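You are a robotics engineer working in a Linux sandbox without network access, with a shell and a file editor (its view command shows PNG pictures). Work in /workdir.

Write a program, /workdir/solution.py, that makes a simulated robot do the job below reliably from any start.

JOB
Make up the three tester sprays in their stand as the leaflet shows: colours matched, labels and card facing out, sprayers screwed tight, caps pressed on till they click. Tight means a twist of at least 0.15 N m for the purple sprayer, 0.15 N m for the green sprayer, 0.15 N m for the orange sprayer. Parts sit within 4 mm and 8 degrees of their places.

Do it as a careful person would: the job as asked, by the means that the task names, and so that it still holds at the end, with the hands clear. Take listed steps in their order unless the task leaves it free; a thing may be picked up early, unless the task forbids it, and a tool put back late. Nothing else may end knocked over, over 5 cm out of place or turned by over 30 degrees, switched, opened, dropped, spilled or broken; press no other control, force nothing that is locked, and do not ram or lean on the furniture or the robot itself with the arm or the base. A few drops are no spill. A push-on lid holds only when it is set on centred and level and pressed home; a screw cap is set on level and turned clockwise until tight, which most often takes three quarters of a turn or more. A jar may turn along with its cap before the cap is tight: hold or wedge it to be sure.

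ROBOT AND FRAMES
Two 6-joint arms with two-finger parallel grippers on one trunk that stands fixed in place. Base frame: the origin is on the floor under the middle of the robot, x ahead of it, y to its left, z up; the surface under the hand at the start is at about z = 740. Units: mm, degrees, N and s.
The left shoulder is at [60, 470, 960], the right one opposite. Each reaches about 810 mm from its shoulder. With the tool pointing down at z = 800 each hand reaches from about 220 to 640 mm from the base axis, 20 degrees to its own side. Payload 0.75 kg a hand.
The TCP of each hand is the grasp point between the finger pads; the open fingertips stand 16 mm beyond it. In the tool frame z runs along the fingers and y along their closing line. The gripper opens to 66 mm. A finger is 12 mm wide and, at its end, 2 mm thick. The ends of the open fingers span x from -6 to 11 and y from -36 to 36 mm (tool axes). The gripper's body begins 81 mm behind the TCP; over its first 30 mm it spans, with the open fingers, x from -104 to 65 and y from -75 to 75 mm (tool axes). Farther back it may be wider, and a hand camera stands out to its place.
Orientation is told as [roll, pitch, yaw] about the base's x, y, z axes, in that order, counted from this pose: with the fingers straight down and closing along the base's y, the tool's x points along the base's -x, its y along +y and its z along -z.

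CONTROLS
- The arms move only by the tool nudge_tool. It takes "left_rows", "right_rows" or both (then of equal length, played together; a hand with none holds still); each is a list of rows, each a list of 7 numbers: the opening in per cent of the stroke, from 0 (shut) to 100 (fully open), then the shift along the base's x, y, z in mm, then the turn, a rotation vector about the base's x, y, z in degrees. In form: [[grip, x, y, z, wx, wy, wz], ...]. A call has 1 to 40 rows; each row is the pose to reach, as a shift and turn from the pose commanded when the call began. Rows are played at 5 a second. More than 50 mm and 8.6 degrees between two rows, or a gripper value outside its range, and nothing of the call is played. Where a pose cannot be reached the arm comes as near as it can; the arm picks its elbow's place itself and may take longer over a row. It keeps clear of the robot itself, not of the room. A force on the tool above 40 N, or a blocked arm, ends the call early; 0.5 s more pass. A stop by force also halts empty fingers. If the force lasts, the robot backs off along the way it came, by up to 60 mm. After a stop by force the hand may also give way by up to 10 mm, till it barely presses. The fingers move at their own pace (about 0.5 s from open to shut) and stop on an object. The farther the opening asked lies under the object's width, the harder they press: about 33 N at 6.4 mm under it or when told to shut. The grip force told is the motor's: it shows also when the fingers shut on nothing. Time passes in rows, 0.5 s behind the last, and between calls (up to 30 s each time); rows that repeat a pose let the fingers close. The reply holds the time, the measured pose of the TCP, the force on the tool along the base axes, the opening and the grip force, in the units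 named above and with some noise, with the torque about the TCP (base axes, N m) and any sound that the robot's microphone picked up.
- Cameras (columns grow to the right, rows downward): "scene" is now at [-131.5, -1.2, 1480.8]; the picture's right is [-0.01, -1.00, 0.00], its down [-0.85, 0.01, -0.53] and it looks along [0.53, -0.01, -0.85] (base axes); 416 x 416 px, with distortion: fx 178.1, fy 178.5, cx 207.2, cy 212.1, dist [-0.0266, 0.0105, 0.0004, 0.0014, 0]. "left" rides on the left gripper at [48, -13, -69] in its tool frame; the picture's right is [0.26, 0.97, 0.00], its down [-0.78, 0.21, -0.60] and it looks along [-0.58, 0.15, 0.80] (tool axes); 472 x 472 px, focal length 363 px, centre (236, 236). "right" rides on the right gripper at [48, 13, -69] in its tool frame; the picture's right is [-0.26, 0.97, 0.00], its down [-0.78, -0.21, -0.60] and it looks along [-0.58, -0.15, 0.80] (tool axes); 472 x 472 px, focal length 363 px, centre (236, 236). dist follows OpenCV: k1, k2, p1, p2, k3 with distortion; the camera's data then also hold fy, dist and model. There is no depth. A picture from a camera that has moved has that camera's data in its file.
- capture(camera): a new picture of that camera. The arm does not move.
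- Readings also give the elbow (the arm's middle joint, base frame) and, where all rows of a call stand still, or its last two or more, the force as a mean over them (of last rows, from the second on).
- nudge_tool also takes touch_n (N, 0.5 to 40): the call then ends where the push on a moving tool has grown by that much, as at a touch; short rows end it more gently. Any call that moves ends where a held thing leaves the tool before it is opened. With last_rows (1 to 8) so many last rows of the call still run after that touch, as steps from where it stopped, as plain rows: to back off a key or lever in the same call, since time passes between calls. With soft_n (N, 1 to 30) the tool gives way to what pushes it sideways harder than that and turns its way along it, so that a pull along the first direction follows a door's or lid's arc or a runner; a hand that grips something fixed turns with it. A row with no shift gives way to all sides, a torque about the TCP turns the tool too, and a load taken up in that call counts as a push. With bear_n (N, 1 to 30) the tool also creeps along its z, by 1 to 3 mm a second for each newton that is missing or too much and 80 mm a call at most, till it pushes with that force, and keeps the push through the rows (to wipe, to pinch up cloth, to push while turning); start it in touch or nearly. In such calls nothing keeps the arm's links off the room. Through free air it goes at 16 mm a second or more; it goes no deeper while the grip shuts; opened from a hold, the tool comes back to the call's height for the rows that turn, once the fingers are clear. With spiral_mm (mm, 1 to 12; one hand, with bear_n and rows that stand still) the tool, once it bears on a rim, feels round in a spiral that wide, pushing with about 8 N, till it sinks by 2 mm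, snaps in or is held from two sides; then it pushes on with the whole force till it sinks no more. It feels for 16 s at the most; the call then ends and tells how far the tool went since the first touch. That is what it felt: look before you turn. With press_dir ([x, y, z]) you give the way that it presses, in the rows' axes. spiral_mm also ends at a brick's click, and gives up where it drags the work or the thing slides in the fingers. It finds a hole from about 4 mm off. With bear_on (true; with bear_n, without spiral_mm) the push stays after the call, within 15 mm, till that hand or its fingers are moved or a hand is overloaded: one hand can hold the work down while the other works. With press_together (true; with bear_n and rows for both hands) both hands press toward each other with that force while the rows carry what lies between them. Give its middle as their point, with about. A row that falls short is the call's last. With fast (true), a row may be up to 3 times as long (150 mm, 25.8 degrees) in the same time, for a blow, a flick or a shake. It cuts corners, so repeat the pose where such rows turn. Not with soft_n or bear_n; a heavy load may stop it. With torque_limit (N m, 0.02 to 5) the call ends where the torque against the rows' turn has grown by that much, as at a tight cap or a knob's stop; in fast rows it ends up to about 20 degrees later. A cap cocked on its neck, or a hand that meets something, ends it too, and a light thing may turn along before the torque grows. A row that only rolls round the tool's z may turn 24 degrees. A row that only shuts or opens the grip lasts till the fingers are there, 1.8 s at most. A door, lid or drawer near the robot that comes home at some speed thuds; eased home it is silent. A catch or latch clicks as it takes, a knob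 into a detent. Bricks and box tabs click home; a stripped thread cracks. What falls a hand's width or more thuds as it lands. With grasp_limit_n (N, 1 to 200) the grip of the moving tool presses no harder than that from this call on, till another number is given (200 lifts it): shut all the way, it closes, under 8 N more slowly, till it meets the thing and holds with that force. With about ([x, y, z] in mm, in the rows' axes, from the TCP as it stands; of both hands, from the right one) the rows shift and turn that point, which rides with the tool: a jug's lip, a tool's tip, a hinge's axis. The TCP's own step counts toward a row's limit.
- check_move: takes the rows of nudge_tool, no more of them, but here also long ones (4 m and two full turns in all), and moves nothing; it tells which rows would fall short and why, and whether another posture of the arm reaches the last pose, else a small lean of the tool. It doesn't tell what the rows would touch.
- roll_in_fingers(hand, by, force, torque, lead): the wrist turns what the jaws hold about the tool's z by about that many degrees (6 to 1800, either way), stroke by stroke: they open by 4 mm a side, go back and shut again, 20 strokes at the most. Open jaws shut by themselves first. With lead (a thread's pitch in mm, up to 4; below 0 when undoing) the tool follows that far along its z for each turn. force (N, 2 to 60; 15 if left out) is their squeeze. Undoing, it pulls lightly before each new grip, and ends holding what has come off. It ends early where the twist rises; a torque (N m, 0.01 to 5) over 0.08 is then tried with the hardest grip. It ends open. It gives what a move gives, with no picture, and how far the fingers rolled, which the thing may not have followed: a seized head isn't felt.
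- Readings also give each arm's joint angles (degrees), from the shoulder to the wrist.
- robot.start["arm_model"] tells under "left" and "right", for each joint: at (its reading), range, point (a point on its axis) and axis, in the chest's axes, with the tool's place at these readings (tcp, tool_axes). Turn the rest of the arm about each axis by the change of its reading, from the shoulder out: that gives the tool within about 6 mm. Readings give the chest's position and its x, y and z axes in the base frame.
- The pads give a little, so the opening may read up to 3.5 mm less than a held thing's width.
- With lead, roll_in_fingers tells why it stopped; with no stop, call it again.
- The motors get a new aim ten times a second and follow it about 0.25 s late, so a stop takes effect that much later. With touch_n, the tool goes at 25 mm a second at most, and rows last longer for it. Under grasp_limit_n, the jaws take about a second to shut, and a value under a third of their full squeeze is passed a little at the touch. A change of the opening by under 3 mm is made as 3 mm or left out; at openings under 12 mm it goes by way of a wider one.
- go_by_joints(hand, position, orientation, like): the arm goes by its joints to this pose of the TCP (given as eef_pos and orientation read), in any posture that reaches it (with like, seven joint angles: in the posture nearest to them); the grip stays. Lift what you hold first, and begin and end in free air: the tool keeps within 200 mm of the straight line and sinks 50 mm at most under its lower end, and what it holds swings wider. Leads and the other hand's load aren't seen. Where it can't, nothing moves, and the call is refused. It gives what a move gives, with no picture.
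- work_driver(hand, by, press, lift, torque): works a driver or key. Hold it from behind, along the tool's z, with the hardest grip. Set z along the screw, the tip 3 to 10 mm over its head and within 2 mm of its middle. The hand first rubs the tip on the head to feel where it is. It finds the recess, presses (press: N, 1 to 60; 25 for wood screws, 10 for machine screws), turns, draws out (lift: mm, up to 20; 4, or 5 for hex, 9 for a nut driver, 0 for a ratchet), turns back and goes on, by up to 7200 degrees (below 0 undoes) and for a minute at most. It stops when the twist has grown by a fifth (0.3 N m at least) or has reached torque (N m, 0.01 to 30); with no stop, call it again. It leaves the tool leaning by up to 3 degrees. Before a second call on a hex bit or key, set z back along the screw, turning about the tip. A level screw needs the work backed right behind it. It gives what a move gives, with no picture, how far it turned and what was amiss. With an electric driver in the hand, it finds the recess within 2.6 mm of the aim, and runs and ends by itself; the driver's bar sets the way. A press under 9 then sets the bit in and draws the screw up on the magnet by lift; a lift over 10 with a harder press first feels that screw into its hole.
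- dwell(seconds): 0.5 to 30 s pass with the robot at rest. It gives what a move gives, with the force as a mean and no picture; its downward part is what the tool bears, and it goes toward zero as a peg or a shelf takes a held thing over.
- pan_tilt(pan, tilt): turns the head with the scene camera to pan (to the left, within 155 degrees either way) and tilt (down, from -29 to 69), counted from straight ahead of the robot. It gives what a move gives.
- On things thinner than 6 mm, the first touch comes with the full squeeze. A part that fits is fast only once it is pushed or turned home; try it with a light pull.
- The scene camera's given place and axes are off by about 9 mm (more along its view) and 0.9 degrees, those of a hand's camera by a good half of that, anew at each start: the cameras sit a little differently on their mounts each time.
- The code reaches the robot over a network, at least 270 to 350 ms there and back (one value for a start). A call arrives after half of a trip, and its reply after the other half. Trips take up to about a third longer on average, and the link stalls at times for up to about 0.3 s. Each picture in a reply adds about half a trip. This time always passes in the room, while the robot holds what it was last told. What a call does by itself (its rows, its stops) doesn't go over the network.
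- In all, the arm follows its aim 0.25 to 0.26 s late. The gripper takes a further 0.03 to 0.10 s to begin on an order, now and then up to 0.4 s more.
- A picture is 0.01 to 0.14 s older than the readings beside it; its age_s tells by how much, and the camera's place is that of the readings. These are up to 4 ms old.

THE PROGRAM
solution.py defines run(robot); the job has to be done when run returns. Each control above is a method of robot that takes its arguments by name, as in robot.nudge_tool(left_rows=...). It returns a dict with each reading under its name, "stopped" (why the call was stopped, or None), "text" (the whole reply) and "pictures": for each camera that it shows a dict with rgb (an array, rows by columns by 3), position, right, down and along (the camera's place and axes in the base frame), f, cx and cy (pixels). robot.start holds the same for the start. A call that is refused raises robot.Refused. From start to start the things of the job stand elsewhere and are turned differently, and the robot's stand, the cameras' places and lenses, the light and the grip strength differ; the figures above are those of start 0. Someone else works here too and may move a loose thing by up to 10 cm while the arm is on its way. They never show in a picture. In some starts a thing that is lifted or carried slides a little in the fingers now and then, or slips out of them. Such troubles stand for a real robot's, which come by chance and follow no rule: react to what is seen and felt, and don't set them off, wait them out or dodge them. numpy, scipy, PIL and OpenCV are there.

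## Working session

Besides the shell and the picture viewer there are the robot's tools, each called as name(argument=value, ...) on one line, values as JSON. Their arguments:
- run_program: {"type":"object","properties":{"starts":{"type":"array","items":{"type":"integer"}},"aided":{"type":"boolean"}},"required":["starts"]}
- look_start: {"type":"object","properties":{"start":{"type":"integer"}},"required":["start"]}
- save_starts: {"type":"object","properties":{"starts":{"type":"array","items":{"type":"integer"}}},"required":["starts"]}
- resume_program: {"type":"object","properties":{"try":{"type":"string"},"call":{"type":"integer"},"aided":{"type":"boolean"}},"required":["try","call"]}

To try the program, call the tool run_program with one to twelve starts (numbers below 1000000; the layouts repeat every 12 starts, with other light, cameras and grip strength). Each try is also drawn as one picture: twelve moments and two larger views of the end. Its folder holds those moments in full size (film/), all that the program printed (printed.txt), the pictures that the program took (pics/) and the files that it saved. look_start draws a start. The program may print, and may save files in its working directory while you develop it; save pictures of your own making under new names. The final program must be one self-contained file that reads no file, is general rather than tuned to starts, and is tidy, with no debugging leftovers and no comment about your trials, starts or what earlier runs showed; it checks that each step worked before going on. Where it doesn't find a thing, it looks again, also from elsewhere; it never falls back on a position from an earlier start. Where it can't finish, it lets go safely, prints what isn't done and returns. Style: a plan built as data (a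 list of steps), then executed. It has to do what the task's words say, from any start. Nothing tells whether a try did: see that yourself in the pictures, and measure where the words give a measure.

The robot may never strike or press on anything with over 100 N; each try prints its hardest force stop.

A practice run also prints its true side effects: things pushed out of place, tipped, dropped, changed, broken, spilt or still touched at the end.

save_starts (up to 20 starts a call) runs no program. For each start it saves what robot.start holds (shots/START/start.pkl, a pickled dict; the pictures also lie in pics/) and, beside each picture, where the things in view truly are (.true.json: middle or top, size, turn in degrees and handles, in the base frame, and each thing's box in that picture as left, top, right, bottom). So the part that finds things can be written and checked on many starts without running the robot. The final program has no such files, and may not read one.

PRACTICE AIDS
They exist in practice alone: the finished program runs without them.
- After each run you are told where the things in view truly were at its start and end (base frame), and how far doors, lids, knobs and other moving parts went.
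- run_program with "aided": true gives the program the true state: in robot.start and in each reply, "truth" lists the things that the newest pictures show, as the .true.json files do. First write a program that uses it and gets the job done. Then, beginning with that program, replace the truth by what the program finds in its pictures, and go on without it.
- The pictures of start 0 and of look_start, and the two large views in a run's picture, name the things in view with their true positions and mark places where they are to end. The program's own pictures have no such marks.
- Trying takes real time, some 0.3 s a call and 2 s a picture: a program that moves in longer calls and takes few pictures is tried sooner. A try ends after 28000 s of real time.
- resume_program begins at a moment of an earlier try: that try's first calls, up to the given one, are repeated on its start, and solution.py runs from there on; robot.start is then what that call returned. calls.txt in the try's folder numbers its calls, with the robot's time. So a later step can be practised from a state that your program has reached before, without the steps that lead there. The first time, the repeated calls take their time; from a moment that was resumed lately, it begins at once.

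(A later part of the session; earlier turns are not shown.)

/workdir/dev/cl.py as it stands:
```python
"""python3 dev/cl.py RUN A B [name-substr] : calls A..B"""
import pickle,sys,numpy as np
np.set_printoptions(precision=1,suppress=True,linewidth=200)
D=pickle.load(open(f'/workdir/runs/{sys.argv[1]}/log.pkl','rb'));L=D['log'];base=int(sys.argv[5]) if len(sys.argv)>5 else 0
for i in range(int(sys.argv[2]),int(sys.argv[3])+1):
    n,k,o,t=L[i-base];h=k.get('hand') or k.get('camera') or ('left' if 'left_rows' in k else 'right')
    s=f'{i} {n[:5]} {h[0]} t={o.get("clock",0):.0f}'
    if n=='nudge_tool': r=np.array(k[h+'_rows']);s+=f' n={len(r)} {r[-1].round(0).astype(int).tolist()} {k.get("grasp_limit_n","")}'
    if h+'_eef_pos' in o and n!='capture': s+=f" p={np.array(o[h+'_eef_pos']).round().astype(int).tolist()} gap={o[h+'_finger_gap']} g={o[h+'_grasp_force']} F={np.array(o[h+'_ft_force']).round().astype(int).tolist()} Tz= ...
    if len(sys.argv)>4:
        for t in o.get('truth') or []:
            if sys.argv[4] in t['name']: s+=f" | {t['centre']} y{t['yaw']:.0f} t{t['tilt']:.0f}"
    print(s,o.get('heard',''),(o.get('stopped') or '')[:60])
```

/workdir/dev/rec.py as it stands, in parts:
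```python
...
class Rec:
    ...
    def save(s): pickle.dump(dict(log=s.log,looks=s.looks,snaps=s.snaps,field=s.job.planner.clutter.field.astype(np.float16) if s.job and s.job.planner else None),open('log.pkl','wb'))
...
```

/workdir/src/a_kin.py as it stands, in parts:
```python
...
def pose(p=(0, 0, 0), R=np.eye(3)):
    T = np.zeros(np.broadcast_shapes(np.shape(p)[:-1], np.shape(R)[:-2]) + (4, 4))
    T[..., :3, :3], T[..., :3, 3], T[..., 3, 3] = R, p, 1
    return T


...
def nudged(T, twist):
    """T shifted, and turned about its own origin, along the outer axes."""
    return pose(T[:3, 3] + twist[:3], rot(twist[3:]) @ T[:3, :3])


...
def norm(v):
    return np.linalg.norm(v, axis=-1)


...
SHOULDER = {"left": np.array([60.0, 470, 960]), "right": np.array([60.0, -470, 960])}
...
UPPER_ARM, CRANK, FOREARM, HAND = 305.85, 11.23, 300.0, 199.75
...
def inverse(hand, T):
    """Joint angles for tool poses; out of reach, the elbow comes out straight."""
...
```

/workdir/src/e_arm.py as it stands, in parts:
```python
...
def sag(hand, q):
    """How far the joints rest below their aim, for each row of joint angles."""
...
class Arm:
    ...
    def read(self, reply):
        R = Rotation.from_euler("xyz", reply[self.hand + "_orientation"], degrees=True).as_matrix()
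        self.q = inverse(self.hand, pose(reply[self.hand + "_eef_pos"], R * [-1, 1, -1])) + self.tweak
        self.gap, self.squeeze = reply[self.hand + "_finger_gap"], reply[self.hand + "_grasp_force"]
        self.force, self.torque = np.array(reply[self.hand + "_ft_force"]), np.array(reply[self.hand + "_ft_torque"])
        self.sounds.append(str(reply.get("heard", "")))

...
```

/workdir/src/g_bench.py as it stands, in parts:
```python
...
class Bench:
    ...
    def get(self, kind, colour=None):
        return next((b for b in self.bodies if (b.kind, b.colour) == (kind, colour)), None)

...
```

```bash
cd /workdir; awk '/^\[242\] route/,/== 2[5-9][0-9] rec/' runs/025_start104/out.txt | cut -c1-220; python3 dev/cl.py 025_start104 243 262 'purple scent'; echo; awk '/^\[409\] route/,/^\[5[0-9][0-9]\]/' runs/025_start104/out.txt | cut -c1-220 | head -30
```

```text
[242] route purple cartridge cost=10.62 hand=right lean=10.00 to=[ 492.3 -137.   802. ] TRUE mine-[-9.3 -1.1 -0.1] tilt 0/0.3 yaw 96
[248] approach purple cartridge score=0.82 latest=0.10 n=58 moved=[ 2.7  1.9  1.6 -0.3  0.3  0.1] TRUE mine-[-6.5  0.8  1.5] tilt 0/0.4 yaw 96
Setback: the right arm did not get there.
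== 260 recovered t=512
243 nudge l t=476 n=25 [100, -52, 643, 119, 58, 12, 2]  p=[314, 467, 1062] gap=66.1 g=0.2 F=[2, -1, 1] Tz=0.01 | [595.0, -115.0, 762.0] y96 t0  
244 nudge r t=483 n=25 [100, 68, 112, 8, 6, 42, -125]  p=[569, -189, 919] gap=65.8 g=0.1 F=[-4, -2, 0] Tz=0.02 | [595.0, -115.0, 762.0] y96 t0  
245 nudge r t=487 n=15 [100, 19, 65, -46, 6, 15, -76]  p=[588, -124, 867] gap=65.8 g=0.1 F=[-2, -2, 0] Tz=0.01 | [595.0, -115.0, 762.0] y96 t0  
246 captu r t=0 | [595.0, -115.0, 762.0] y96 t0  
247 nudge r t=489 n=5 [78, -4, 2, -51, 0, 1, 0]  p=[588, -122, 826] gap=50.8 g=0.0 F=[2, 1, 1] Tz=-0.03 | [595.0, -115.0, 762.0] y96 t0  
248 captu r t=0 | [595.0, -115.0, 762.0] y96 t0  
249 nudge r t=491 n=3 [78, 8, 6, -15, 0, 0, 0]  p=[596, -116, 827] gap=50.8 g=0.0 F=[-11, -6, 2] Tz=0.05 | [595.0, -115.0, 762.0] y96 t0  
250 nudge r t=493 n=3 [78, 0, 0, 0, 0, 0, 0]  p=[597, -115, 829] gap=50.8 g=0.1 F=[-11, -6, 2] Tz=0.01 | [595.0, -115.0, 762.0] y96 t0  
251 nudge r t=495 n=4 [78, 1, 3, -14, 0, 0, 0]  p=[602, -108, 838] gap=50.8 g=0.0 F=[-10, -6, 4] Tz=0.01 | [595.0, -115.0, 762.0] y96 t0  
252 go_by r t=496 p=[602, -108, 843] gap=50.8 g=0.0 F=[-5, -4, 0] Tz=-0.02 | [595.0, -115.0, 762.0] y96 t0  
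253 nudge r t=497 n=3 [100, 1, 0, 5, 0, 0, 0] 200 p=[601, -109, 836] gap=65.8 g=0.1 F=[-2, -3, 0] Tz=0.01 | [595.0, -115.0, 762.0] y96 t0  
254 nudge r t=499 n=4 [100, -6, -11, 34, 0, 0, 0]  p=[595, -116, 867] gap=65.8 g=0.0 F=[5, 4, 0] Tz=-0.02 | [595.0, -115.0, 762.0] y96 t0  
255 nudge r t=501 n=4 [100, -3, 2, 11, 0, 1, 0]  p=[595, -116, 893] gap=65.8 g=0.1 F=[-4, -3, 0] Tz=0.04 | [595.0, -115.0, 762.0] y96 t0  
256 go_by l t=502 p=[313, 469, 1062] gap=66.1 g=0.1 F=[0, 0, -1] Tz=0.03 | [595.0, -115.0, 762.0] y96 t0  
257 nudge l t=503 n=3 [100, 3, 2, 2, 1, 0, 1] 200 p=[315, 471, 1064] gap=66.1 g=0.0 F=[-1, 0, -1] Tz=-0.03 | [595.0, -115.0, 762.0] y96 t0  
258 nudge r t=509 n=24 [100, -282, -355, 162, -21, -9, 120]  p=[316, -471, 1064] gap=65.8 g=0.1 F=[1, 0, 2] Tz=-0.03 | [595.0, -115.0, 762.0] y96 t0  
259 go_by r t=510 p=[315, -471, 1063] gap=65.8 g=0.0 F=[2, 0, 1] Tz=0.01 | [595.0, -115.0, 762.0] y96 t0  
260 nudge r t=512 n=3 [100, -1, 0, -5, 0, 0, 0] 200 p=[314, -471, 1058] gap=65.8 g=0.1 F=[3, 0, 1] Tz=-0.02 | [595.0, -115.0, 762.0] y96 t0  
261 nudge r t=518 n=23 [100, 251, 343, -157, 56, 11, -79]  p=[559, -132, 891] gap=65.8 g=0.1 F=[-3, -2, 2] Tz=0.11 | [595.0, -115.0, 762.0] y96 t0  
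262 captu r t=0 | [595.0, -115.0, 762.0] y96 t0  

[409] route purple cartridge cost=10.61 hand=right lean=10.00 to=[ 492.3 -137.   802. ] TRUE mine-[-9.2 -1.1  0.4] tilt 0/0.5 yaw 96
[415] approach purple cartridge score=0.78 latest=0.44 n=58 moved=[ 0.5  0.7  0.7 -0.   0.3  0.1] TRUE mine-[-8.6 -0.3  1.1] tilt 0/0.6 yaw 96
[423] measure purple cartridge k=0 score=0.89 both=0 moved=[ 0.  -1.  -1.5  2.1 -0.4  0.3] shift=[0. 0. 0.] gap=18.50 TRUE mine-[-7.7 -0.3  1.6] tilt 3/2.7 yaw 96
[427] measure purple cartridge k=0 score=0.81 both=[0.74, 0.61] moved=[ 0.  -0.   0.2  0.   0.  -0. ] shift=[1.  0.4 0.5] gap=18.50 TRUE mine-[-7.1 -0.6  1.2] tilt 0/0.1 yaw -11
[433] measure purple cartridge k=0 score=0.83 both=[0.73, 0.66] moved=[ 0.2 -0.8 -0.2  1.2 -0.2 -0.1] shift=[0.4 1.8 1. ] gap=18.20 TRUE mine-[-7.4 -0.7  1.5] tilt 2/1.4 yaw -13
[438] down  height=32.00 off=[1.1 1.1 0.3] force=[ 4.7  3.8 -0.1]
[439] down  height=26.00 off=[0.9 0.8 1. ] force=[ 5.1  4.6 -1.1]
[440] down  height=16.50 off=[1.6 1.1 1.3] force=[ 5.3  4.3 -0.6]
[441] down  height=7.00 off=[2.2 1.3 5.5] force=[ 1.9  2.6 10.6]
[444] measure purple cartridge k=0 score=0.75 both=[0.73, 0.52] moved=[ 0.3  0.4 -0.3 -0.4  0.   0.1] shift=[0.7 0.9 1.3] gap=17.80 TRUE mine-[-8.9 -1.   0.8] tilt 1/0.4 yaw -13
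[450] measure purple cartridge k=0 score=0.81 both=[0.64, 0.57] moved=[ 1.3  0.8 -0.4 -0.9  1.3  0.2] shift=[-0.2  0.2  0.3] gap=17.80 TRUE mine-[-8.5 -0.9  2.1] tilt 2/1.2 yaw -14
[455] down  height=10.49 off=[-0.1  0.1  3.6] force=[-0.1  0.1  9.6]
[456] down  height=4.49 off=[3.1 0.4 9.5] force=[ 0.1  0.8 14.4]
[459] measure purple cartridge k=0 score=0.82 both=[0.69, 0.55] moved=[-0.9 -0.2  0.2  0.2 -1.  -0.2] shift=[ 0.1 -0.3  0.5] gap=17.80 TRUE mine-[-8.6 -1.5  1.8] tilt 3/1.3 yaw -14
[464] measure purple cartridge k=0 score=0.82 both=[0.74, 0.68] moved=[-0.9 -1.4  0.3  1.8 -0.8 -0.3] shift=[0.4 1.  0.9] gap=17.80 TRUE mine-[-8.1  0.2  0.6] tilt 3/2.4 yaw -14
[469] down  height=11.98 off=[0.9 0.7 1.2] force=[3.6 3.  9.1]
[470] down  height=5.98 off=[1.4 1.  6.9] force=[ 2.3  2.4 12.8]
[473] measure purple cartridge k=0 score=0.82 both=[0.74, 0.71] moved=[-0.1 -0.4  0.1  0.6 -0.  -0. ] shift=[0.2 0.5 0.8] gap=17.80 TRUE mine-[-8.1  0.3  0.8] tilt 1/0.4 yaw -14
[479] measure purple cartridge k=0 score=0.81 both=[0.73, 0.6] moved=[ 0.2  1.  -0.4 -1.2 -0.1  0.2] shift=[1.  1.2 1.5] gap=17.80 TRUE mine-[-7.5  0.3  1.7] tilt 1/0.7 yaw -14
[484] down  height=10.84 off=[1.7 0.9 3.8] force=[ 3.9  3.3 -0.3]
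[485] down  height=4.84 off=[2.  0.9 8.2] force=[4.4 2.5 3.8]
[488] measure purple cartridge k=0 score=0.80 both=[0.71, 0.58] moved=[ 0.7  0.3 -0.1 -0.3  0.9  0.1] shift=[0.2 0.5 0.7] gap=17.80 TRUE mine-[-8.1 -0.2  1.6] tilt 1/0.9 yaw -15
[494] measure purple cartridge k=0 score=0.82 both=[0.67, 0.71] moved=[-1.2 -1.9  0.9  2.2 -0.7 -0.5] shift=[-0.6  1.  -0.1] gap=17.80 TRUE mine-[-7.3 -0.   0. ] tilt 2/2.4 yaw -15
[498] down  height=11.09 off=[0.7 0.2 3.3] force=[-1.7 -0.9  5.2]
[499] down  height=5.09 off=[1.9 0.5 8.9] force=[-3.  -2.2 11.7]
[502] measure purple cartridge k=0 score=0.81 both=[0.68, 0.69] moved=[-0.3  0.1 -0.2 -0.  -0.6 -0. ] shift=[-0.7  1.1  0.1] gap=17.80 TRUE mine-[-7.4  0.1  0.2] tilt 0/0.6 yaw -15
```

```bash
cd /workdir; awk '/^\[313\] route/,/== 3[0-9][0-9] rec/' runs/025_start100/out.txt | cut -c1-220; python3 dev/cl.py 025_start100 313 323 'green scent'; python3 dev/cl.py 025_start100 360 370 'green scent';
```

```text
[313] route green cartridge cost=11.12 hand=right lean=10.00 to=[499.6 -66.7 802. ]
Setback: the right arm did not get there.
== 323 recovered t=619
313 captu r t=0  
314 nudge l t=598 n=22 [100, -186, 447, 117, 10, 21, 46]  p=[313, 471, 1062] gap=65.9 g=0.0 F=[1, 0, 1] Tz=0.01  
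315 nudge r t=604 n=25 [100, 21, -151, -17, -29, -82, 83]  p=[570, -227, 876] gap=65.9 g=0.1 F=[-6, -1, 0] Tz=-0.04  
316 nudge r t=607 n=9 [100, 41, -82, -40, -18, -10, 20]  p=[616, -310, 867] gap=65.9 g=0.1 F=[-14, -4, 4] Tz=-0.01  
317 go_by r t=608 p=[617, -309, 870] gap=65.9 g=0.0 F=[3, 0, 1] Tz=0.0  
318 nudge r t=610 n=3 [100, 1, 1, 4, 0, 0, 0] 200 p=[619, -309, 878] gap=65.9 g=0.0 F=[1, 1, 1] Tz=-0.01  
319 go_by l t=611 p=[312, 471, 1062] gap=65.9 g=0.0 F=[0, 0, 0] Tz=-0.02  
320 nudge l t=612 n=3 [100, 0, 1, 1, 0, 0, 0] 200 p=[312, 471, 1062] gap=65.9 g=0.0 F=[-1, 1, -2] Tz=0.02  
321 nudge r t=616 n=16 [100, -306, -163, 179, 0, -3, -3]  p=[316, -470, 1064] gap=65.9 g=0.1 F=[3, 0, 1] Tz=0.01  
322 go_by r t=618 p=[316, -470, 1063] gap=65.9 g=0.1 F=[3, 0, 2] Tz=-0.01  
323 nudge r t=619 n=3 [100, 2, 1, 1, 0, 0, 0] 200 p=[316, -470, 1063] gap=65.9 g=0.0 F=[0, -1, -1] Tz=0.05  
360 captu l t=0 | [600.0, -317.0, 762.0] y22 t0  
361 nudge l t=688 n=23 [100, -131, 501, 154, 25, 22, 63]  p=[315, 468, 1063] gap=65.9 g=0.0 F=[1, 0, 1] Tz=-0.05 | [600.0, -317.0, 762.0] y22 t0  
362 nudge r t=695 n=25 [100, 40, -56, -8, -62, 54, -7]  p=[529, -242, 862] gap=65.9 g=0.1 F=[-4, -1, 1] Tz=0.0 | [600.0, -317.0, 762.0] y22 t0  
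363 nudge r t=698 n=13 [100, 84, -76, -27, -40, -6, -46]  p=[622, -312, 902] gap=65.9 g=0.0 F=[-18, -6, 6] Tz=0.01 | [600.0, -317.0, 762.0] y22 t0  
364 go_by r t=700 p=[614, -314, 892] gap=65.9 g=0.1 F=[-18, -4, -3] Tz=-0.03 | [600.0, -317.0, 762.0] y22 t0  
365 nudge r t=701 n=3 [100, -7, -2, -10, -1, 3, 0] 200 p=[610, -315, 892] gap=65.9 g=0.2 F=[-15, -4, -2] Tz=0.04 | [600.0, -317.0, 762.0] y22 t0  
366 go_by l t=702 p=[314, 469, 1063] gap=65.9 g=0.1 F=[0, -1, -1] Tz=-0.02 | [600.0, -317.0, 762.0] y22 t0  
367 nudge l t=704 n=3 [100, 2, -1, 0, 0, 0, 0] 200 p=[314, 469, 1063] gap=65.9 g=0.0 F=[-2, 0, -1] Tz=0.03 | [600.0, -317.0, 762.0] y22 t0  
368 nudge r t=708 n=16 [100, -303, -157, 158, 0, -3, -3]  p=[317, -470, 1063] gap=65.9 g=0.0 F=[2, 0, 0] Tz=-0.04 | [600.0, -317.0, 762.0] y22 t0  
369 go_by r t=709 p=[316, -470, 1062] gap=65.9 g=0.1 F=[1, 0, 1] Tz=-0.02 | [600.0, -317.0, 762.0] y22 t0  
370 nudge r t=710 n=3 [100, 3, 1, 0, 0, 0, 0] 200 p=[316, -470, 1062] gap=65.9 g=0.2 F=[-1, 0, 0] Tz=0.03 | [600.0, -317.0, 762.0] y22 t0  
```

```bash
cd /workdir; cat > dev/jq.py <<'EOF'
"""python3 dev/jq.py RUN A B : joint readings and aims"""
import pickle,sys,numpy as np
np.set_printoptions(precision=1,suppress=True,linewidth=200)
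exec(open('/workdir/src/a_kin.py').read())
L=pickle.load(open(f'/workdir/runs/{sys.argv[1]}/log.pkl','rb'))['log']
for i in range(int(sys.argv[2]),int(sys.argv[3])+1):
    n,k,o,t=L[i];h=k.get('hand') or k.get('camera') or ('left' if 'left_rows' in k else 'right')
    if n=='capture' or 'refused' in o: continue
    R=Rotation.from_euler("xyz",o[h+"_orientation"],degrees=True).as_matrix();q=inverse(h,pose(o[h+"_eef_pos"],R*[-1,1,-1]))
    print(i,n[:5],h[0],'dt%.1f'%(o['clock']-max(L[j][2].get('clock',0) for j in range(i))),np.array(o[h+'_joint angles']),'ik',q,np.round(o[h+'_eef_pos']),np.round(o[h+'_ft_force']),np.round(k[h+'_rows'][-1][1:]) if n=='nudge_tool' else '',len(k.get(h+'_rows',[])),o['text'].strip()[:200])
EOF
python3 dev/jq.py 025_start104 244 255; python3 dev/jq.py 025_start104 411 423;  python3 dev/jq.py 025_start100 315 318; python3 dev/jq.py 025_start100 362 365; python3 - <<'EOF'
import pickle
S=pickle.load(open('/workdir/shots/6/start.pkl','rb'));print([j['range'] for j in S['arm_model']['right']['joints']] if 'joints' in S['arm_model']['right'] else S['arm_model']['right'])
EOF
```

```text
244 nudge r dt6.5 [24.8 43.8  0.  50.6 12.1 77.1 65.7] ik [24.9 43.7 50.7 12.1 77.  65.7] [ 569. -189.  919.] [-4. -2. -0.] [  68.  112.    8.    6.   42. -125.] 25 
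245 nudge r dt3.8 [ 31.3  63.    0.   23.3   6.   82.9 152. ] ik [ 31.4  63.   23.3   6.   83.  152.1] [ 588. -124.  867.] [-2. -2.  0.] [ 19.  65. -46.   6.  15. -76.] 15 
247 nudge r dt2.5 [ 31.5  62.8   0.   31.8   6.2  74.2 151.6] ik [ 31.5  62.7  31.8   6.1  74.3 151.6] [ 588. -122.  826.] [2. 1. 1.] [ -4.   2. -51.  -0.   1.   0.] 5 
249 nudge r dt2.2 [ 31.6  66.    0.   25.2   6.   76.  151.9] ik [ 31.7  65.9  25.4   6.   76.  152. ] [ 596. -116.  827.] [-11.  -6.   2.] [  8.   6. -15.  -0.  -0.  -0.] 3 
250 nudge r dt1.5 [ 31.7  66.    0.   24.8   5.9  76.2 151.9] ik [ 31.7  66.1  24.7   5.8  76.2 152. ] [ 597. -115.  829.] [-11.  -6.   2.] [-0.  0.  0.  0.  0.  0.] 3 
251 nudge r dt1.7 [ 31.9  66.1   0.   23.4   6.1  75.2 151.9] ik [ 32.   66.   23.6   6.1  75.2 151.9] [ 602. -108.  838.] [-10.  -6.   4.] [  1.   3. -14.   0.   0.  -0.] 4 
252 go_by r dt1.2 [ 31.9  65.5   0.   23.7   6.   75.1 152. ] ik [ 31.9  65.5  23.7   6.   75.2 152.1] [ 602. -108.  843.] [-5. -4.  0.]  0 
253 nudge r dt1.5 [ 31.9  65.8   0.   24.5   6.   74.7 152.1] ik [ 32.   65.7  24.5   6.   74.7 152.2] [ 601. -109.  836.] [-2. -3. -0.] [ 1. -0.  5.  0. -0. -0.] 3 
254 nudge r dt1.6 [ 31.7  59.6   0.   30.8   6.   74.4 151.9] ik [ 31.7  59.6  30.8   6.   74.4 151.9] [ 595. -116.  867.] [ 5.  4. -0.] [ -6. -11.  34.  -0.   0.  -0.] 4 
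255 nudge r dt1.7 [ 31.7  60.8   0.   23.4   5.9  80.7 152.3] ik [ 31.7  61.   23.1   5.8  80.9 152.4] [ 595. -116.  893.] [-4. -3. -0.] [-3.  2. 11. -0.  1. -0.] 4 
411 nudge r dt6.6 [  24.7   36.     0.    52.9   -1.4   82.5 -111.1] ik [  24.7   36.    53.    -1.3   82.5 -111.1] [ 565. -243.  976.] [-4. -2. -0.] [254. 229. -81. -11.  -8. 136.] 25 
412 nudge r dt3.1 [  34.8   58.8    0.    30.6   -1.8   78.1 -159.3] ik [  34.9   58.9   30.4   -1.9   78.3 -159.3] [ 581. -115.  873.] [4. 2. 0.] [ 17. 130. -95.  -8.  -8.  57.] 11 
414 nudge r dt2.5 [  34.8   60.8    0.    35.6   -1.8   71.4 -159.4] ik [  34.9   60.8   35.6   -1.8   71.4 -159.3] [ 581. -114.  826.] [1. 0. 0.] [ -0.  -2. -58.  -1.   1.  -0.] 5 
416 nudge r dt2.2 [  34.8   64.9    0.    31.5   -1.9   71.8 -159.3] ik [  34.8   64.9   31.5   -1.8   71.8 -159.3] [ 586. -112.  804.] [-5. -2.  1.] [  7.   3. -16.   0.  -0.   0.] 3 
417 nudge r dt1.2 [  34.7   65.4    0.    30.6   -1.6   72.4 -159.5] ik [  34.7   65.5   30.4   -1.6   72.5 -159.5] [ 586. -112.  804.] [-5. -4.  1.] [ 0. -1. -0. -0.  0.  0.] 2 
418 nudge r dt1.3 [  34.7   67.3    0.    28.7   -1.9   71.9 -159.6] ik [  34.6   67.4   28.5   -1.8   72.  -159.6] [ 590. -111.  794.] [-6. -4.  1.] [  4.   0. -12.  -0.  -0.   0.] 2 
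419 nudge r dt1.2 [  34.5   67.2    0.    28.4   -1.6   72.1 -159.8] ik [  34.5   67.4   27.9   -1.6   72.4 -159.8] [ 591. -111.  797.] [-7. -4.  1.] [-1.  0.  0.  0.  0. -0.] 2 
420 nudge r dt1.3 [  34.5   67.7    0.    29.4   -1.6   71.8 -159.8] ik [  34.5   67.9   29.1   -1.5   72.  -159.8] [ 587. -114.  785.] [2. 1. 0.] [-6.  2. -6. -1.  1.  0.] 2 
421 nudge r dt2.1 [  34.5   67.5    0.    30.2   -1.5   71.5 -159.8] ik [  34.5   67.7   29.8   -1.4   71.7 -159.8] [ 586. -114.  784.] [-1. -0. -0.] [ 2. -1.  3.  0. -0.  0.] 6 
422 nudge r dt2.1 [  34.5   64.7    0.    26.7   -1.3   77.6 -160.3] ik [  34.5   64.7   26.8   -1.3   77.6 -160.3] [ 585. -114.  830.] [ 5.  3. -2.] [-1.  0. 59.  1. -1.  0.] 6 
315 nudge r dt6.4 [17.4 56.4  0.  37.3 23.6 93.2 33.5] ik [17.4 56.4 37.3 23.6 93.2 33.6] [ 570. -227.  876.] [-6. -1. -0.] [  21. -151.  -17.  -29.  -82.   83.] 25 
316 nudge r dt2.6 [15.8 63.6  0.  21.4  0.9 99.4 12.6] ik [15.7 63.4 21.9  0.9 99.2 12.6] [ 616. -310.  867.] [-14.  -4.   4.] [ 41. -82. -40. -18. -10.  20.] 9 
317 go_by r dt1.2 [15.8 63.8  0.  20.4  0.9 99.8 12.5] ik [15.8 63.6 20.8  0.9 99.5 12.6] [ 617. -309.  870.] [3. 0. 1.]  0 
318 nudge r dt1.4 [ 15.8  63.4   0.   19.6   0.9 100.1  12.6] ik [15.8 63.  20.3  0.9 99.7 12.6] [ 619. -309.  878.] [1. 1. 1.] [ 1.  1.  4.  0. -0.  0.] 3 
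362 nudge r dt6.9 [ 14.2  54.3   0.   48.5  32.4  96.7 -40.3] ik [ 14.2  54.1  48.8  32.4  96.6 -40.4] [ 529. -242.  862.] [-4. -1.  1.] [ 40. -56.  -8. -62.  54.  -7.] 25 
363 nudge r dt3.7 [ 15.4  62.5   0.   16.8   0.9 102.1  12. ] ik [ 15.4  62.   17.7   0.9 101.5  12.1] [ 622. -312.  902.] [-18.  -6.   6.] [ 84. -76. -27. -40.  -6. -46.] 13 
364 go_by r dt1.2 [ 15.4  62.3   0.   19.2   0.8 102.6  12. ] ik [ 15.4  62.1  19.6   0.9 102.3  12. ] [ 614. -314.  892.] [-18.  -4.  -3.]  0 
365 nudge r dt1.5 [ 15.4  62.1   0.   19.5   0.9 103.6  12. ] ik [ 15.4  62.1  19.6   0.8 103.6  12.1] [ 610. -315.  892.] [-15.  -4.  -2.] [ -7.  -2. -10.  -1.   3.   0.] 3 
{'at': [49.91, 5.33, 0.0, 78.55, 0.1, 97.42, 49.64], 'range': [[-175.0, 175.0], [-104.0, 70.0], [0.0, 0.0], [2.0, 178.0], [-175.0, 175.0], [-105.0, 126.0], [-175.0, 175.0]], 'point': [[60.0, -470.0, -48.1], [60.0, -470.0, 0.0], [60.0, -470.0, 0.0], [116.1, -403.3, 293.2], [244.2, -251.2, 314.5], [308.2, -175.1, 325.2], [306.6, -176.8, 220.4]], 'axis': [[0.0, 0.0, 1.0], [-0.7651, 0.644, 0.0], [0.0, 0.0, 0.0], [-0.7651, 0.644, 0.0], [0.6403, 0.7607, 0.1066], [-0.7652, 0.6438, 0.0017], [-0.0159, -0.0163, -0.9997]], 'slides': [False, False, False, False, False, False, False], 'tcp': [305.1, -178.3, 125.5], 'tool_axes': [[-0.9999, -0.0041, 0.0152], [-0.0044, 0.9999, -0.0162], [-0.0151, -0.0163, -0.9998]]}
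```

```bash
cd /workdir; cat > dev/aim.py <<'EOF'
"""python3 dev/aim.py RUN A B : accumulated aim against readings"""
import pickle,sys,numpy as np
np.set_printoptions(precision=1,suppress=True,linewidth=200)
exec(open('/workdir/src/a_kin.py').read());exec(open('/workdir/src/e_arm.py').read().split('class Arm')[0])
def aims(run):
    L=pickle.load(open(f'/workdir/runs/{run}/log.pkl','rb'))['log'];C={}
    for i,(n,k,o,t) in enumerate(L):
        if n in('capture','start') or 'refused' in o: continue
        h=k.get('hand') or ('left' if 'left_rows' in k else 'right')
        P=lambda p,r:pose(p,Rotation.from_euler("xyz",r,degrees=True).as_matrix()*[-1,1,-1])
        if n=='go_by_joints': C[h]=P(k['position'],k['orientation']);age=0
        elif h in C: C[h]=nudged(C[h],np.array(k[h+'_rows'][-1][1:]))
        if h in C: yield i,n,h,inverse(h,C[h]),inverse(h,P(o[h+'_eef_pos'],o[h+'_orientation'])),o,C[h]
if __name__=='__main__':
    for i,n,h,a,q,o,C in aims(sys.argv[1]):
        if int(sys.argv[2])<=i<=int(sys.argv[3]): print(i,n[:5],h[0],'aim',a,'q',q,'aim-sag-q',a-sag(h,q)-q,'slack %.1f'%(605.85-norm(C[:3,3]-HAND*C[:3,2]-SHOULDER[h])),np.round(o[h+'_ft_force']))
EOF
python3 dev/aim.py 025_start104 244 255; python3 dev/aim.py 025_start104 411 423;  python3 dev/aim.py 025_start100 315 318; python3 dev/aim.py 025_start100 362 365
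```

```text
244 nudge r aim [25.1 43.3 49.3 12.1 77.1 66.3] q [24.9 43.7 50.7 12.1 77.  65.7] aim-sag-q [ 0.2  1.  -0.8 -0.1  0.2  0.5] slack 33.1 [-4. -2. -0.]
245 nudge r aim [ 31.5  61.   24.    6.   81.6 152.3] q [ 31.4  63.   23.3   6.   83.  152.1] aim-sag-q [ 0.1 -0.5  1.3  0.  -1.3  0.2] slack 3.8 [-2. -2.  0.]
247 nudge r aim [ 31.8  61.6  32.5   6.3  73.6 151.2] q [ 31.5  62.7  31.8   6.1  74.3 151.6] aim-sag-q [ 0.3  0.3  1.3  0.1 -0.6 -0.4] slack 10.4 [2. 1. 1.]
249 nudge r aim [ 32.   68.   22.6   5.9  76.9 152.3] q [ 31.7  65.9  25.4   6.   76.  152. ] aim-sag-q [ 0.4  3.5 -2.2 -0.2  1.   0.2] slack 3.0 [-11.  -6.   2.]
250 nudge r aim [ 32.   68.   22.6   6.   76.9 152.1] q [ 31.7  66.1  24.7   5.8  76.2 152. ] aim-sag-q [ 0.3  3.4 -1.5  0.1  0.7  0.1] slack 3.0 [-11.  -6.   2.]
251 nudge r aim [ 32.1  70.6  20.    6.1  76.8 152.4] q [ 32.   66.   23.6   6.1  75.2 151.9] aim-sag-q [ 0.2  6.1 -3.   0.   1.8  0.4] slack 1.8 [-10.  -6.   4.]
252 go_by r aim [ 32.   64.   24.4   6.2  74.1 151.8] q [ 31.9  65.5  23.7   6.   75.2 152.1] aim-sag-q [ 0.   0.1  1.3  0.2 -1.  -0.3] slack 4.0 [-5. -4.  0.]
253 nudge r aim [ 32.   63.5  24.5   6.1  74.1 152. ] q [ 32.   65.7  24.5   6.   74.7 152.2] aim-sag-q [ 0.  -0.7  0.6  0.1 -0.4 -0.2] slack 4.1 [-2. -3. -0.]
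254 nudge r aim [ 31.4  57.6  29.7   6.2  75.2 151.6] q [ 31.7  59.6  30.8   6.   74.4 151.9] aim-sag-q [-0.3 -0.6 -0.4  0.1  0.9 -0.3] slack 7.9 [ 5.  4. -0.]
255 nudge r aim [ 31.7  59.1  24.4   5.9  79.8 152.6] q [ 31.7  61.   23.1   5.8  80.9 152.4] aim-sag-q [-0.  -0.3  1.9  0.1 -1.1  0.2] slack 4.0 [-4. -3. -0.]
411 nudge r aim [  24.7   35.5   51.8   -1.4   82.5 -111.5] q [  24.7   36.    53.    -1.3   82.5 -111.1] aim-sag-q [ 0.   0.8 -0.5 -0.   0.  -0.4] slack 37.6 [-4. -2. -0.]
412 nudge r aim [  34.9   58.8   27.3   -1.8   79.6 -159.6] q [  34.9   58.9   30.4   -1.9   78.3 -159.3] aim-sag-q [ 0.   1.3 -2.5  0.1  1.5 -0.3] slack 6.0 [4. 2. 0.]
414 nudge r aim [  34.7   60.7   34.4   -1.9   71.9 -159.4] q [  34.9   60.8   35.6   -1.8   71.4 -159.3] aim-sag-q [-0.1  1.3 -0.6 -0.   0.5 -0. ] slack 12.3 [1. 0. 0.]
416 nudge r aim [  34.4   64.8   29.5   -1.5   72.4 -159.9] q [  34.8   64.9   31.5   -1.8   71.8 -159.3] aim-sag-q [-0.4  1.3 -1.5  0.3  0.7 -0.5] slack 7.6 [-5. -2.  1.]
417 nudge r aim [  34.4   64.9   29.3   -1.5   72.6 -159.9] q [  34.7   65.5   30.4   -1.6   72.5 -159.5] aim-sag-q [-0.3  0.9 -0.5  0.1  0.1 -0.4] slack 7.5 [-5. -4.  1.]
418 nudge r aim [  34.3   67.    27.4   -1.9   72.  -160. ] q [  34.6   67.4   28.5   -1.8   72.  -159.6] aim-sag-q [-0.3  1.1 -0.6 -0.  -0.  -0.3] slack 6.0 [-6. -4.  1.]
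419 nudge r aim [  34.3   67.1   27.3   -1.5   72.3 -159.7] q [  34.5   67.4   27.9   -1.6   72.4 -159.8] aim-sag-q [-0.3  1.2 -0.1  0.1 -0.1  0. ] slack 5.9 [-7. -4.  1.]
420 nudge r aim [  34.8   67.1   28.3   -1.8   72.1 -159.3] q [  34.5   67.9   29.1   -1.5   72.  -159.8] aim-sag-q [ 0.3  0.7 -0.3 -0.3  0.3  0.4] slack 6.7 [2. 1. 0.]
421 nudge r aim [  34.5   66.5   28.9   -1.6   71.7 -159.8] q [  34.5   67.7   29.8   -1.4   71.7 -159.8] aim-sag-q [ 0.   0.3 -0.3 -0.1  0.1  0. ] slack 7.2 [-1. -0. -0.]
422 nudge r aim [  34.5   62.6   25.5   -1.3   78.  -160.4] q [  34.5   64.7   26.8   -1.3   77.6 -160.3] aim-sag-q [ 0.  -0.6 -0.7 -0.   0.5 -0.1] slack 4.7 [ 5.  3. -2.]
315 nudge r aim [17.  55.7 36.5 23.5 93.4 33. ] q [17.4 56.4 37.3 23.6 93.2 33.6] aim-sag-q [-0.3  0.7 -0.2 -0.4  0.1 -0.6] slack 14.6 [-6. -1. -0.]
316 nudge r aim [15.7 65.5 21.7  0.7 98.4 12.5] q [15.7 63.4 21.9  0.9 99.2 12.6] aim-sag-q [-0.   3.5  0.4 -0.2 -0.8 -0.1] slack 2.5 [-14.  -4.   4.]
317 go_by r aim [15.9 61.9 21.4  1.  99.1 12.7] q [15.8 63.6 20.8  0.9 99.5 12.6] aim-sag-q [ 0.1 -0.2  1.2  0.1 -0.4  0.1] slack 2.4 [3. 0. 1.]
318 nudge r aim [15.9 62.  20.3  1.  99.5 12.7] q [15.8 63.  20.3  0.9 99.7 12.6] aim-sag-q [ 0.1  0.4  0.6  0.1 -0.2  0. ] slack 1.9 [1. 1. 1.]
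362 nudge r aim [ 14.6  53.3  48.2  32.6  96.4 -40.1] q [ 14.2  54.1  48.8  32.4  96.6 -40.4] aim-sag-q [ 0.3  0.5 -0.  -0.1 -0.3  0.3] slack 31.2 [-4. -1.  1.]
363 nudge r aim [15.5 65.7 21.4  0.8 98.6 12.4] q [ 15.4  62.   17.7   0.9 101.5  12.1] aim-sag-q [ 0.1  5.2  4.3 -0.1 -3.   0.3] slack 2.4 [-18.  -6.   6.]
364 go_by r aim [ 15.4  60.5  17.1   0.9 101.5  12.2] q [ 15.4  62.1  19.6   0.9 102.3  12. ] aim-sag-q [ 0.1 -0.1 -1.9  0.  -0.8  0.2] slack 0.8 [-18.  -4.  -3.]
365 nudge r aim [ 15.4  60.6  19.    0.9 102.4  12.2] q [ 15.4  62.1  19.6   0.8 103.6  12.1] aim-sag-q [ 0.  -0.  -0.   0.1 -1.2  0.1] slack 1.4 [-15.  -4.  -2.]
```

```bash
cd /workdir; python3 - <<'EOF'
from PIL import Image
import glob
fs=sorted(glob.glob('runs/025_start100/film/*.png'));print(fs, Image.open(fs[0]).size)
ims=[Image.open(f).convert('RGB') for f in (fs[0],fs[5])]+[Image.open(glob.glob('runs/025_start100/pics/000_scene.png')[0]).convert('RGB').resize((700,700))]
W=sum(i.width for i in ims);o=Image.new('RGB',(W,max(i.height for i in ims)));x=0
for i in ims:o.paste(i,(x,0));x+=i.width
o.save('m.png')
EOF
grep -h "blocked" runs/0[12]*/out.txt | grep stopped: | cut -c1-170; grep -l "blocked" runs/0[12]*/out.txt; grep -c "did not get there" runs/0[12]*/out.txt | grep -v ":0"
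```

```text
['runs/025_start100/film/00_0s.png', 'runs/025_start100/film/01_53s.png', 'runs/025_start100/film/02_115s.png', 'runs/025_start100/film/03_210s.png', 'runs/025_start100/film/04_324s.png', 'runs/025_start100/film/05_503s.png', 'runs/025_start100/film/06_783s.png', 'runs/025_start100/film/07_1027s.png', 'runs/025_start100/film/08_1268s.png', 'runs/025_start100/film/09_1483s.png', 'runs/025_start100/film/10_1827s.png', 'runs/025_start100/film/11_2155s.png'] (640, 400)
   [601] stopped: stopped in row 21 (right hand): the arm was blocked; the commanded pose is now the measured one
   [836] stopped: stopped in row 16 (right hand): the arm was blocked (hand on something outside); the commanded pose is now the measured one
   [878] stopped: stopped in row 4 (right hand): the arm was blocked (upper arm on something outside); the commanded pose is now the measured one
   [881] stopped: stopped in row 5 (right hand): the arm was blocked (upper arm on something outside); the commanded pose is now the measured one
   [1572] stopped: stopped in row 17 (right hand): the arm was blocked (forearm on something outside); the commanded pose is now the measured one
runs/020_start90/out.txt
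runs/025_start102/out.txt
runs/025_start100/out.txt:3
runs/025_start104/out.txt:3
```

View /workdir/m.png

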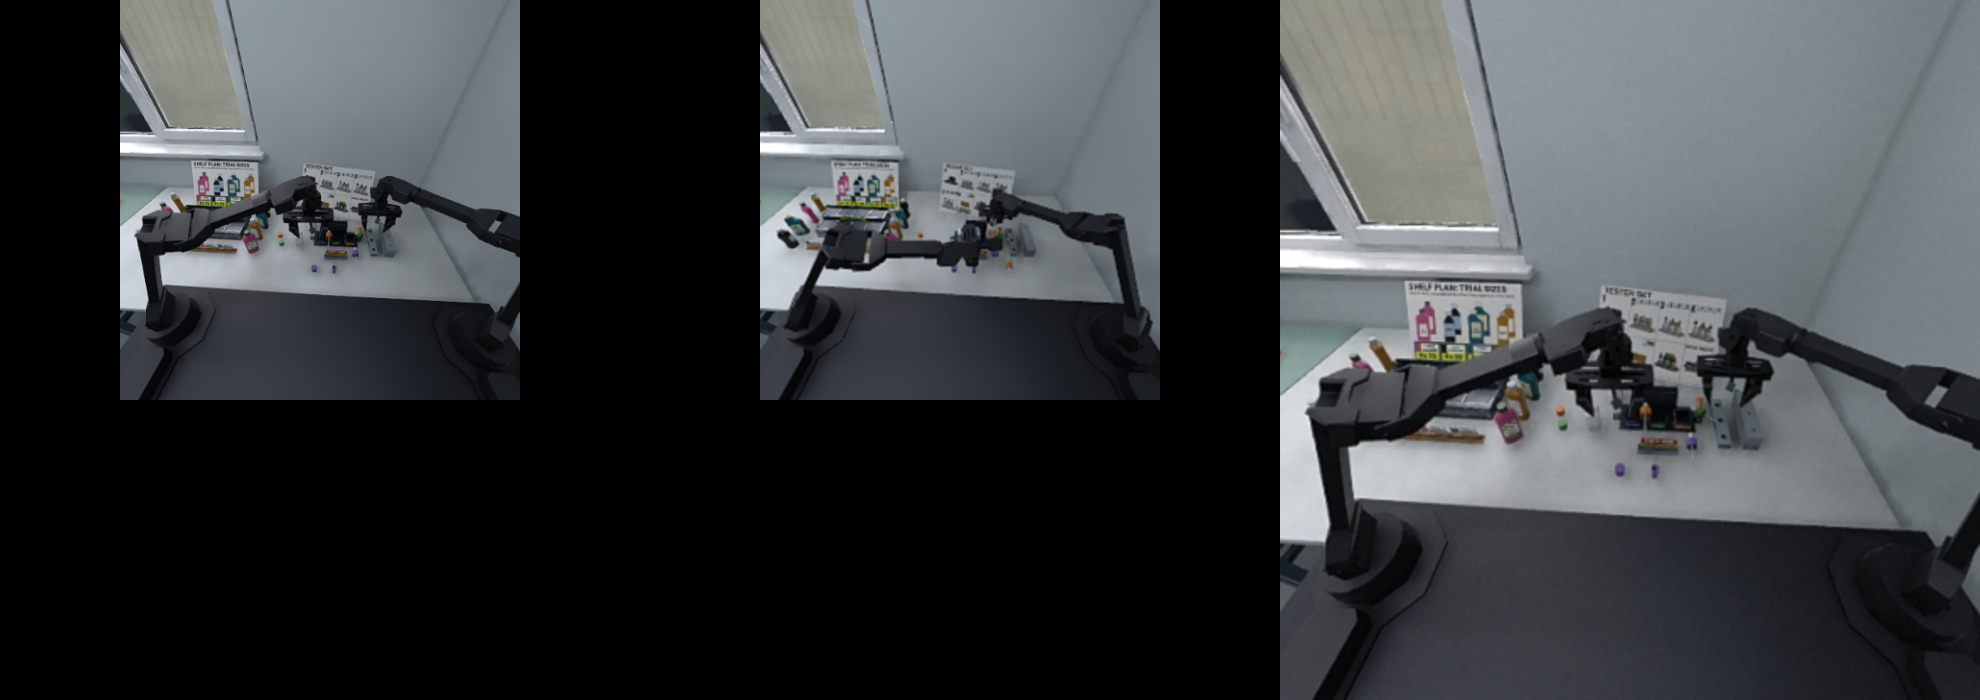

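```bash
cd /workdir; python3 dev/aim.py 025_start102 834 837;python3 dev/aim.py 025_start102 876 883; python3 dev/aim.py 025_start102 1570 1573; python3 dev/aim.py 020_start90 599 602; python3 dev/cl.py 025_start102 833 838;python3 dev/cl.py 025_start102 876 883; python3 dev/cl.py 025_start102 1571 1573; cat runs/025_start102/printed.txt | tail -5 | cut -c1-600; python3 dev/lk.py 3 025_start104:246o,248o,262,413o,415o,423o
```

```text
834 nudge r aim [  4.4  16.4 119.3 -97.4  41.7  20.6] q [  4.4  17.8 119.3 -97.2  41.8  20.7] aim-sag-q [ 0.  -0.5  0.5  0.  -0.3 -0.1] slack 250.2 [ 2.  1. -0.]
836 nudge r aim [-31.   21.   76.6  14.1  80.7 -75.8] q [ -6.4  19.1  96.2 -39.5  59.8 -30.4] aim-sag-q [-24.6   2.9 -19.1  53.9  21.  -45.4] slack 95.9 [1. 0. 1.]
837 go_by r aim [ -6.3  18.2  95.6 -39.7  59.8 -30.5] q [ -6.3  19.2  96.2 -39.7  59.9 -30.3] aim-sag-q [-0.  -0.  -0.   0.2 -0.2 -0.2] slack 156.9 [-1.  1. -1.]
876 nudge r aim [ 62.  -29.7 144.8  22.6  43.   95.1] q [ 61.9 -29.3 145.6  22.6  43.1  95.4] aim-sag-q [ 0.1 -0.1 -0.3 -0.1  0.1 -0.3] slack 367.0 [-0. -0. -1.]
878 nudge r aim [ 56.3 -20.5 109.4   0.   90.   -0. ] q [ 61.7 -36.2 148.7  22.   48.   95.9] aim-sag-q [ -5.5  16.  -38.7 -22.2  42.1 -95.9] slack 209.2 [ 0. -1. -0.]
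879 go_by r aim [ 61.8 -36.3 148.1  22.1  47.9  95.9] q [ 61.7 -36.2 148.7  22.2  48.   95.7] aim-sag-q [ 0.1  0.  -0.1 -0.2  0.   0.3] slack 382.9 [-0.  0.  0.]
880 nudge r aim [ 61.8 -36.3 148.   22.3  47.9  95.7] q [ 61.8 -36.1 148.6  22.1  47.7  96. ] aim-sag-q [-0.1  0.1 -0.1  0.1  0.4 -0.4] slack 382.6 [1. 0. 1.]
881 nudge r aim [ 58.2 -42.3 143.9  21.1  57.7  95.5] q [ 61.6 -36.3 145.2  18.6  56.2  97.4] aim-sag-q [-3.4 -5.8 -0.7  2.4  1.6 -2. ] slack 362.8 [ 3.  1. -0.]
882 go_by r aim [ 61.6 -36.4 144.5  18.7  56.2  97.4] q [ 61.5 -36.2 145.2  18.6  56.3  97.3] aim-sag-q [ 0.1 -0.  -0.1  0.  -0.   0.1] slack 365.7 [ 0. -1. -2.]
883 go_by l aim [  0.  -20.4 109.4   0.   90.    0. ] q [ -0.2 -19.7 109.7   0.   90.2   0. ] aim-sag-q [ 0.2 -0.3  0.3 -0.  -0.2 -0. ] slack 209.1 [ 2. -0.  1.]
1570 nudge r aim [-14.4  14.1 120.5 110.1  31.1 -53.8] q [-14.4  15.2 120.9 110.3  30.5 -54. ] aim-sag-q [ 0.1 -0.2  0.  -0.3  0.3  0.2] slack 255.1 [ 2.  0. -1.]
1572 nudge r aim [-36.8  34.7  64.7  33.4  78.7 -92.2] q [-23.8  20.6  92.6  67.3  61.7 -75.9] aim-sag-q [-13.   15.2 -27.4 -34.2  17.  -16.2] slack 64.8 [ 2. -1.  0.]
1573 go_by r aim [-23.8  19.5  92.   67.6  61.8 -75.9] q [-23.8  20.5  92.7  67.4  61.6 -75.9] aim-sag-q [-0.   0.1 -0.2 -0.2  0.2 -0. ] slack 144.4 [ 0.  0. -1.]
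599 nudge r aim [ 14.1  38.4  78.6  13.7 104.1  52.4] q [ 14.1  39.3  79.2  13.8 103.9  52.3] aim-sag-q [-0.1  0.3 -0.1 -0.1 -0.   0.1] slack 101.8 [-2. -1. -0.]
601 nudge r aim [-24.6  34.9  87.3  49.4  87.8 104.5] q [-21.9  32.4  89.6  48.6  89.1 104.1] aim-sag-q [-2.7  3.6 -1.8  0.5 -1.6  0.4] slack 128.8 [ 1. -0. -1.]
602 go_by r aim [-22.   31.3  89.2  48.9  89.4 104.1] q [-21.9  32.4  89.6  48.7  89.3 104.2] aim-sag-q [-0.1 -0.1  0.1 -0.1 -0.1 -0.1] slack 134.9 [ 1. -1. -1.]
833 captu r t=0  
834 nudge r t=1908 n=23 [100, -92, -168, -4, -56, 30, 80]  p=[535, -566, 910] gap=65.8 g=0.0 F=[2, 1, 0] Tz=-0.03  
835 captu r t=0  
836 nudge r t=1914 n=25 [100, -51, -104, 64, 62, 30, -11]  p=[504, -630, 932] gap=65.5 g=0.3 F=[1, 0, 1] Tz=0.0  stopped in row 16 (right hand): the arm was blocked (hand on
837 go_by r t=1915 p=[505, -630, 932] gap=65.5 g=0.1 F=[-1, 1, -1] Tz=0.04  
838 nudge r t=1921 n=25 [100, -140, 671, -24, 59, 9, 33]  p=[364, 35, 908] gap=65.8 g=0.0 F=[-2, -2, 0] Tz=0.02  
876 nudge r t=2041 n=3 [100, -17, 5, 2, 0, -4, 10]  p=[131, -226, 940] gap=65.8 g=0.0 F=[0, 0, -1] Tz=-0.01  
877 captu r t=0  
878 nudge r t=2047 n=25 [100, 69, -37, 121, -17, -28, 100]  p=[115, -251, 944] gap=65.8 g=0.1 F=[0, -1, 0] Tz=0.02  stopped in row 4 (right hand): the arm was blocked (upper ar
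879 go_by r t=2048 p=[114, -250, 944] gap=65.8 g=0.0 F=[0, 0, 0] Tz=-0.01  
880 nudge r t=2049 n=3 [100, 0, 0, 0, 0, 0, 0] 200 p=[115, -250, 945] gap=65.8 g=0.1 F=[1, 0, 1] Tz=0.03  
881 nudge r t=2051 n=5 [100, 3, -13, 37, 1, -1, 0]  p=[113, -262, 955] gap=65.8 g=0.1 F=[3, 1, 0] Tz=0.03  stopped in row 5 (right hand): the arm was blocked (upper ar
882 go_by r t=2053 p=[113, -262, 954] gap=65.8 g=0.1 F=[0, -1, -2] Tz=0.01  
883 go_by l t=2054 p=[314, 469, 1063] gap=66.0 g=0.1 F=[2, 0, 1] Tz=0.01  
1571 captu r t=0  
1572 nudge r t=3514 n=25 [100, -13, -202, 25, -65, -12, 79]  p=[580, -522, 1002] gap=66.0 g=0.1 F=[2, -1, 0] Tz=0.06  stopped in row 17 (right hand): the arm was blocked (forearm
1573 go_by r t=3515 p=[581, -522, 1002] gap=66.0 g=0.1 F=[0, 0, -1] Tz=0.01  
UNDONE ['CAPPED'] setbacks 24
```

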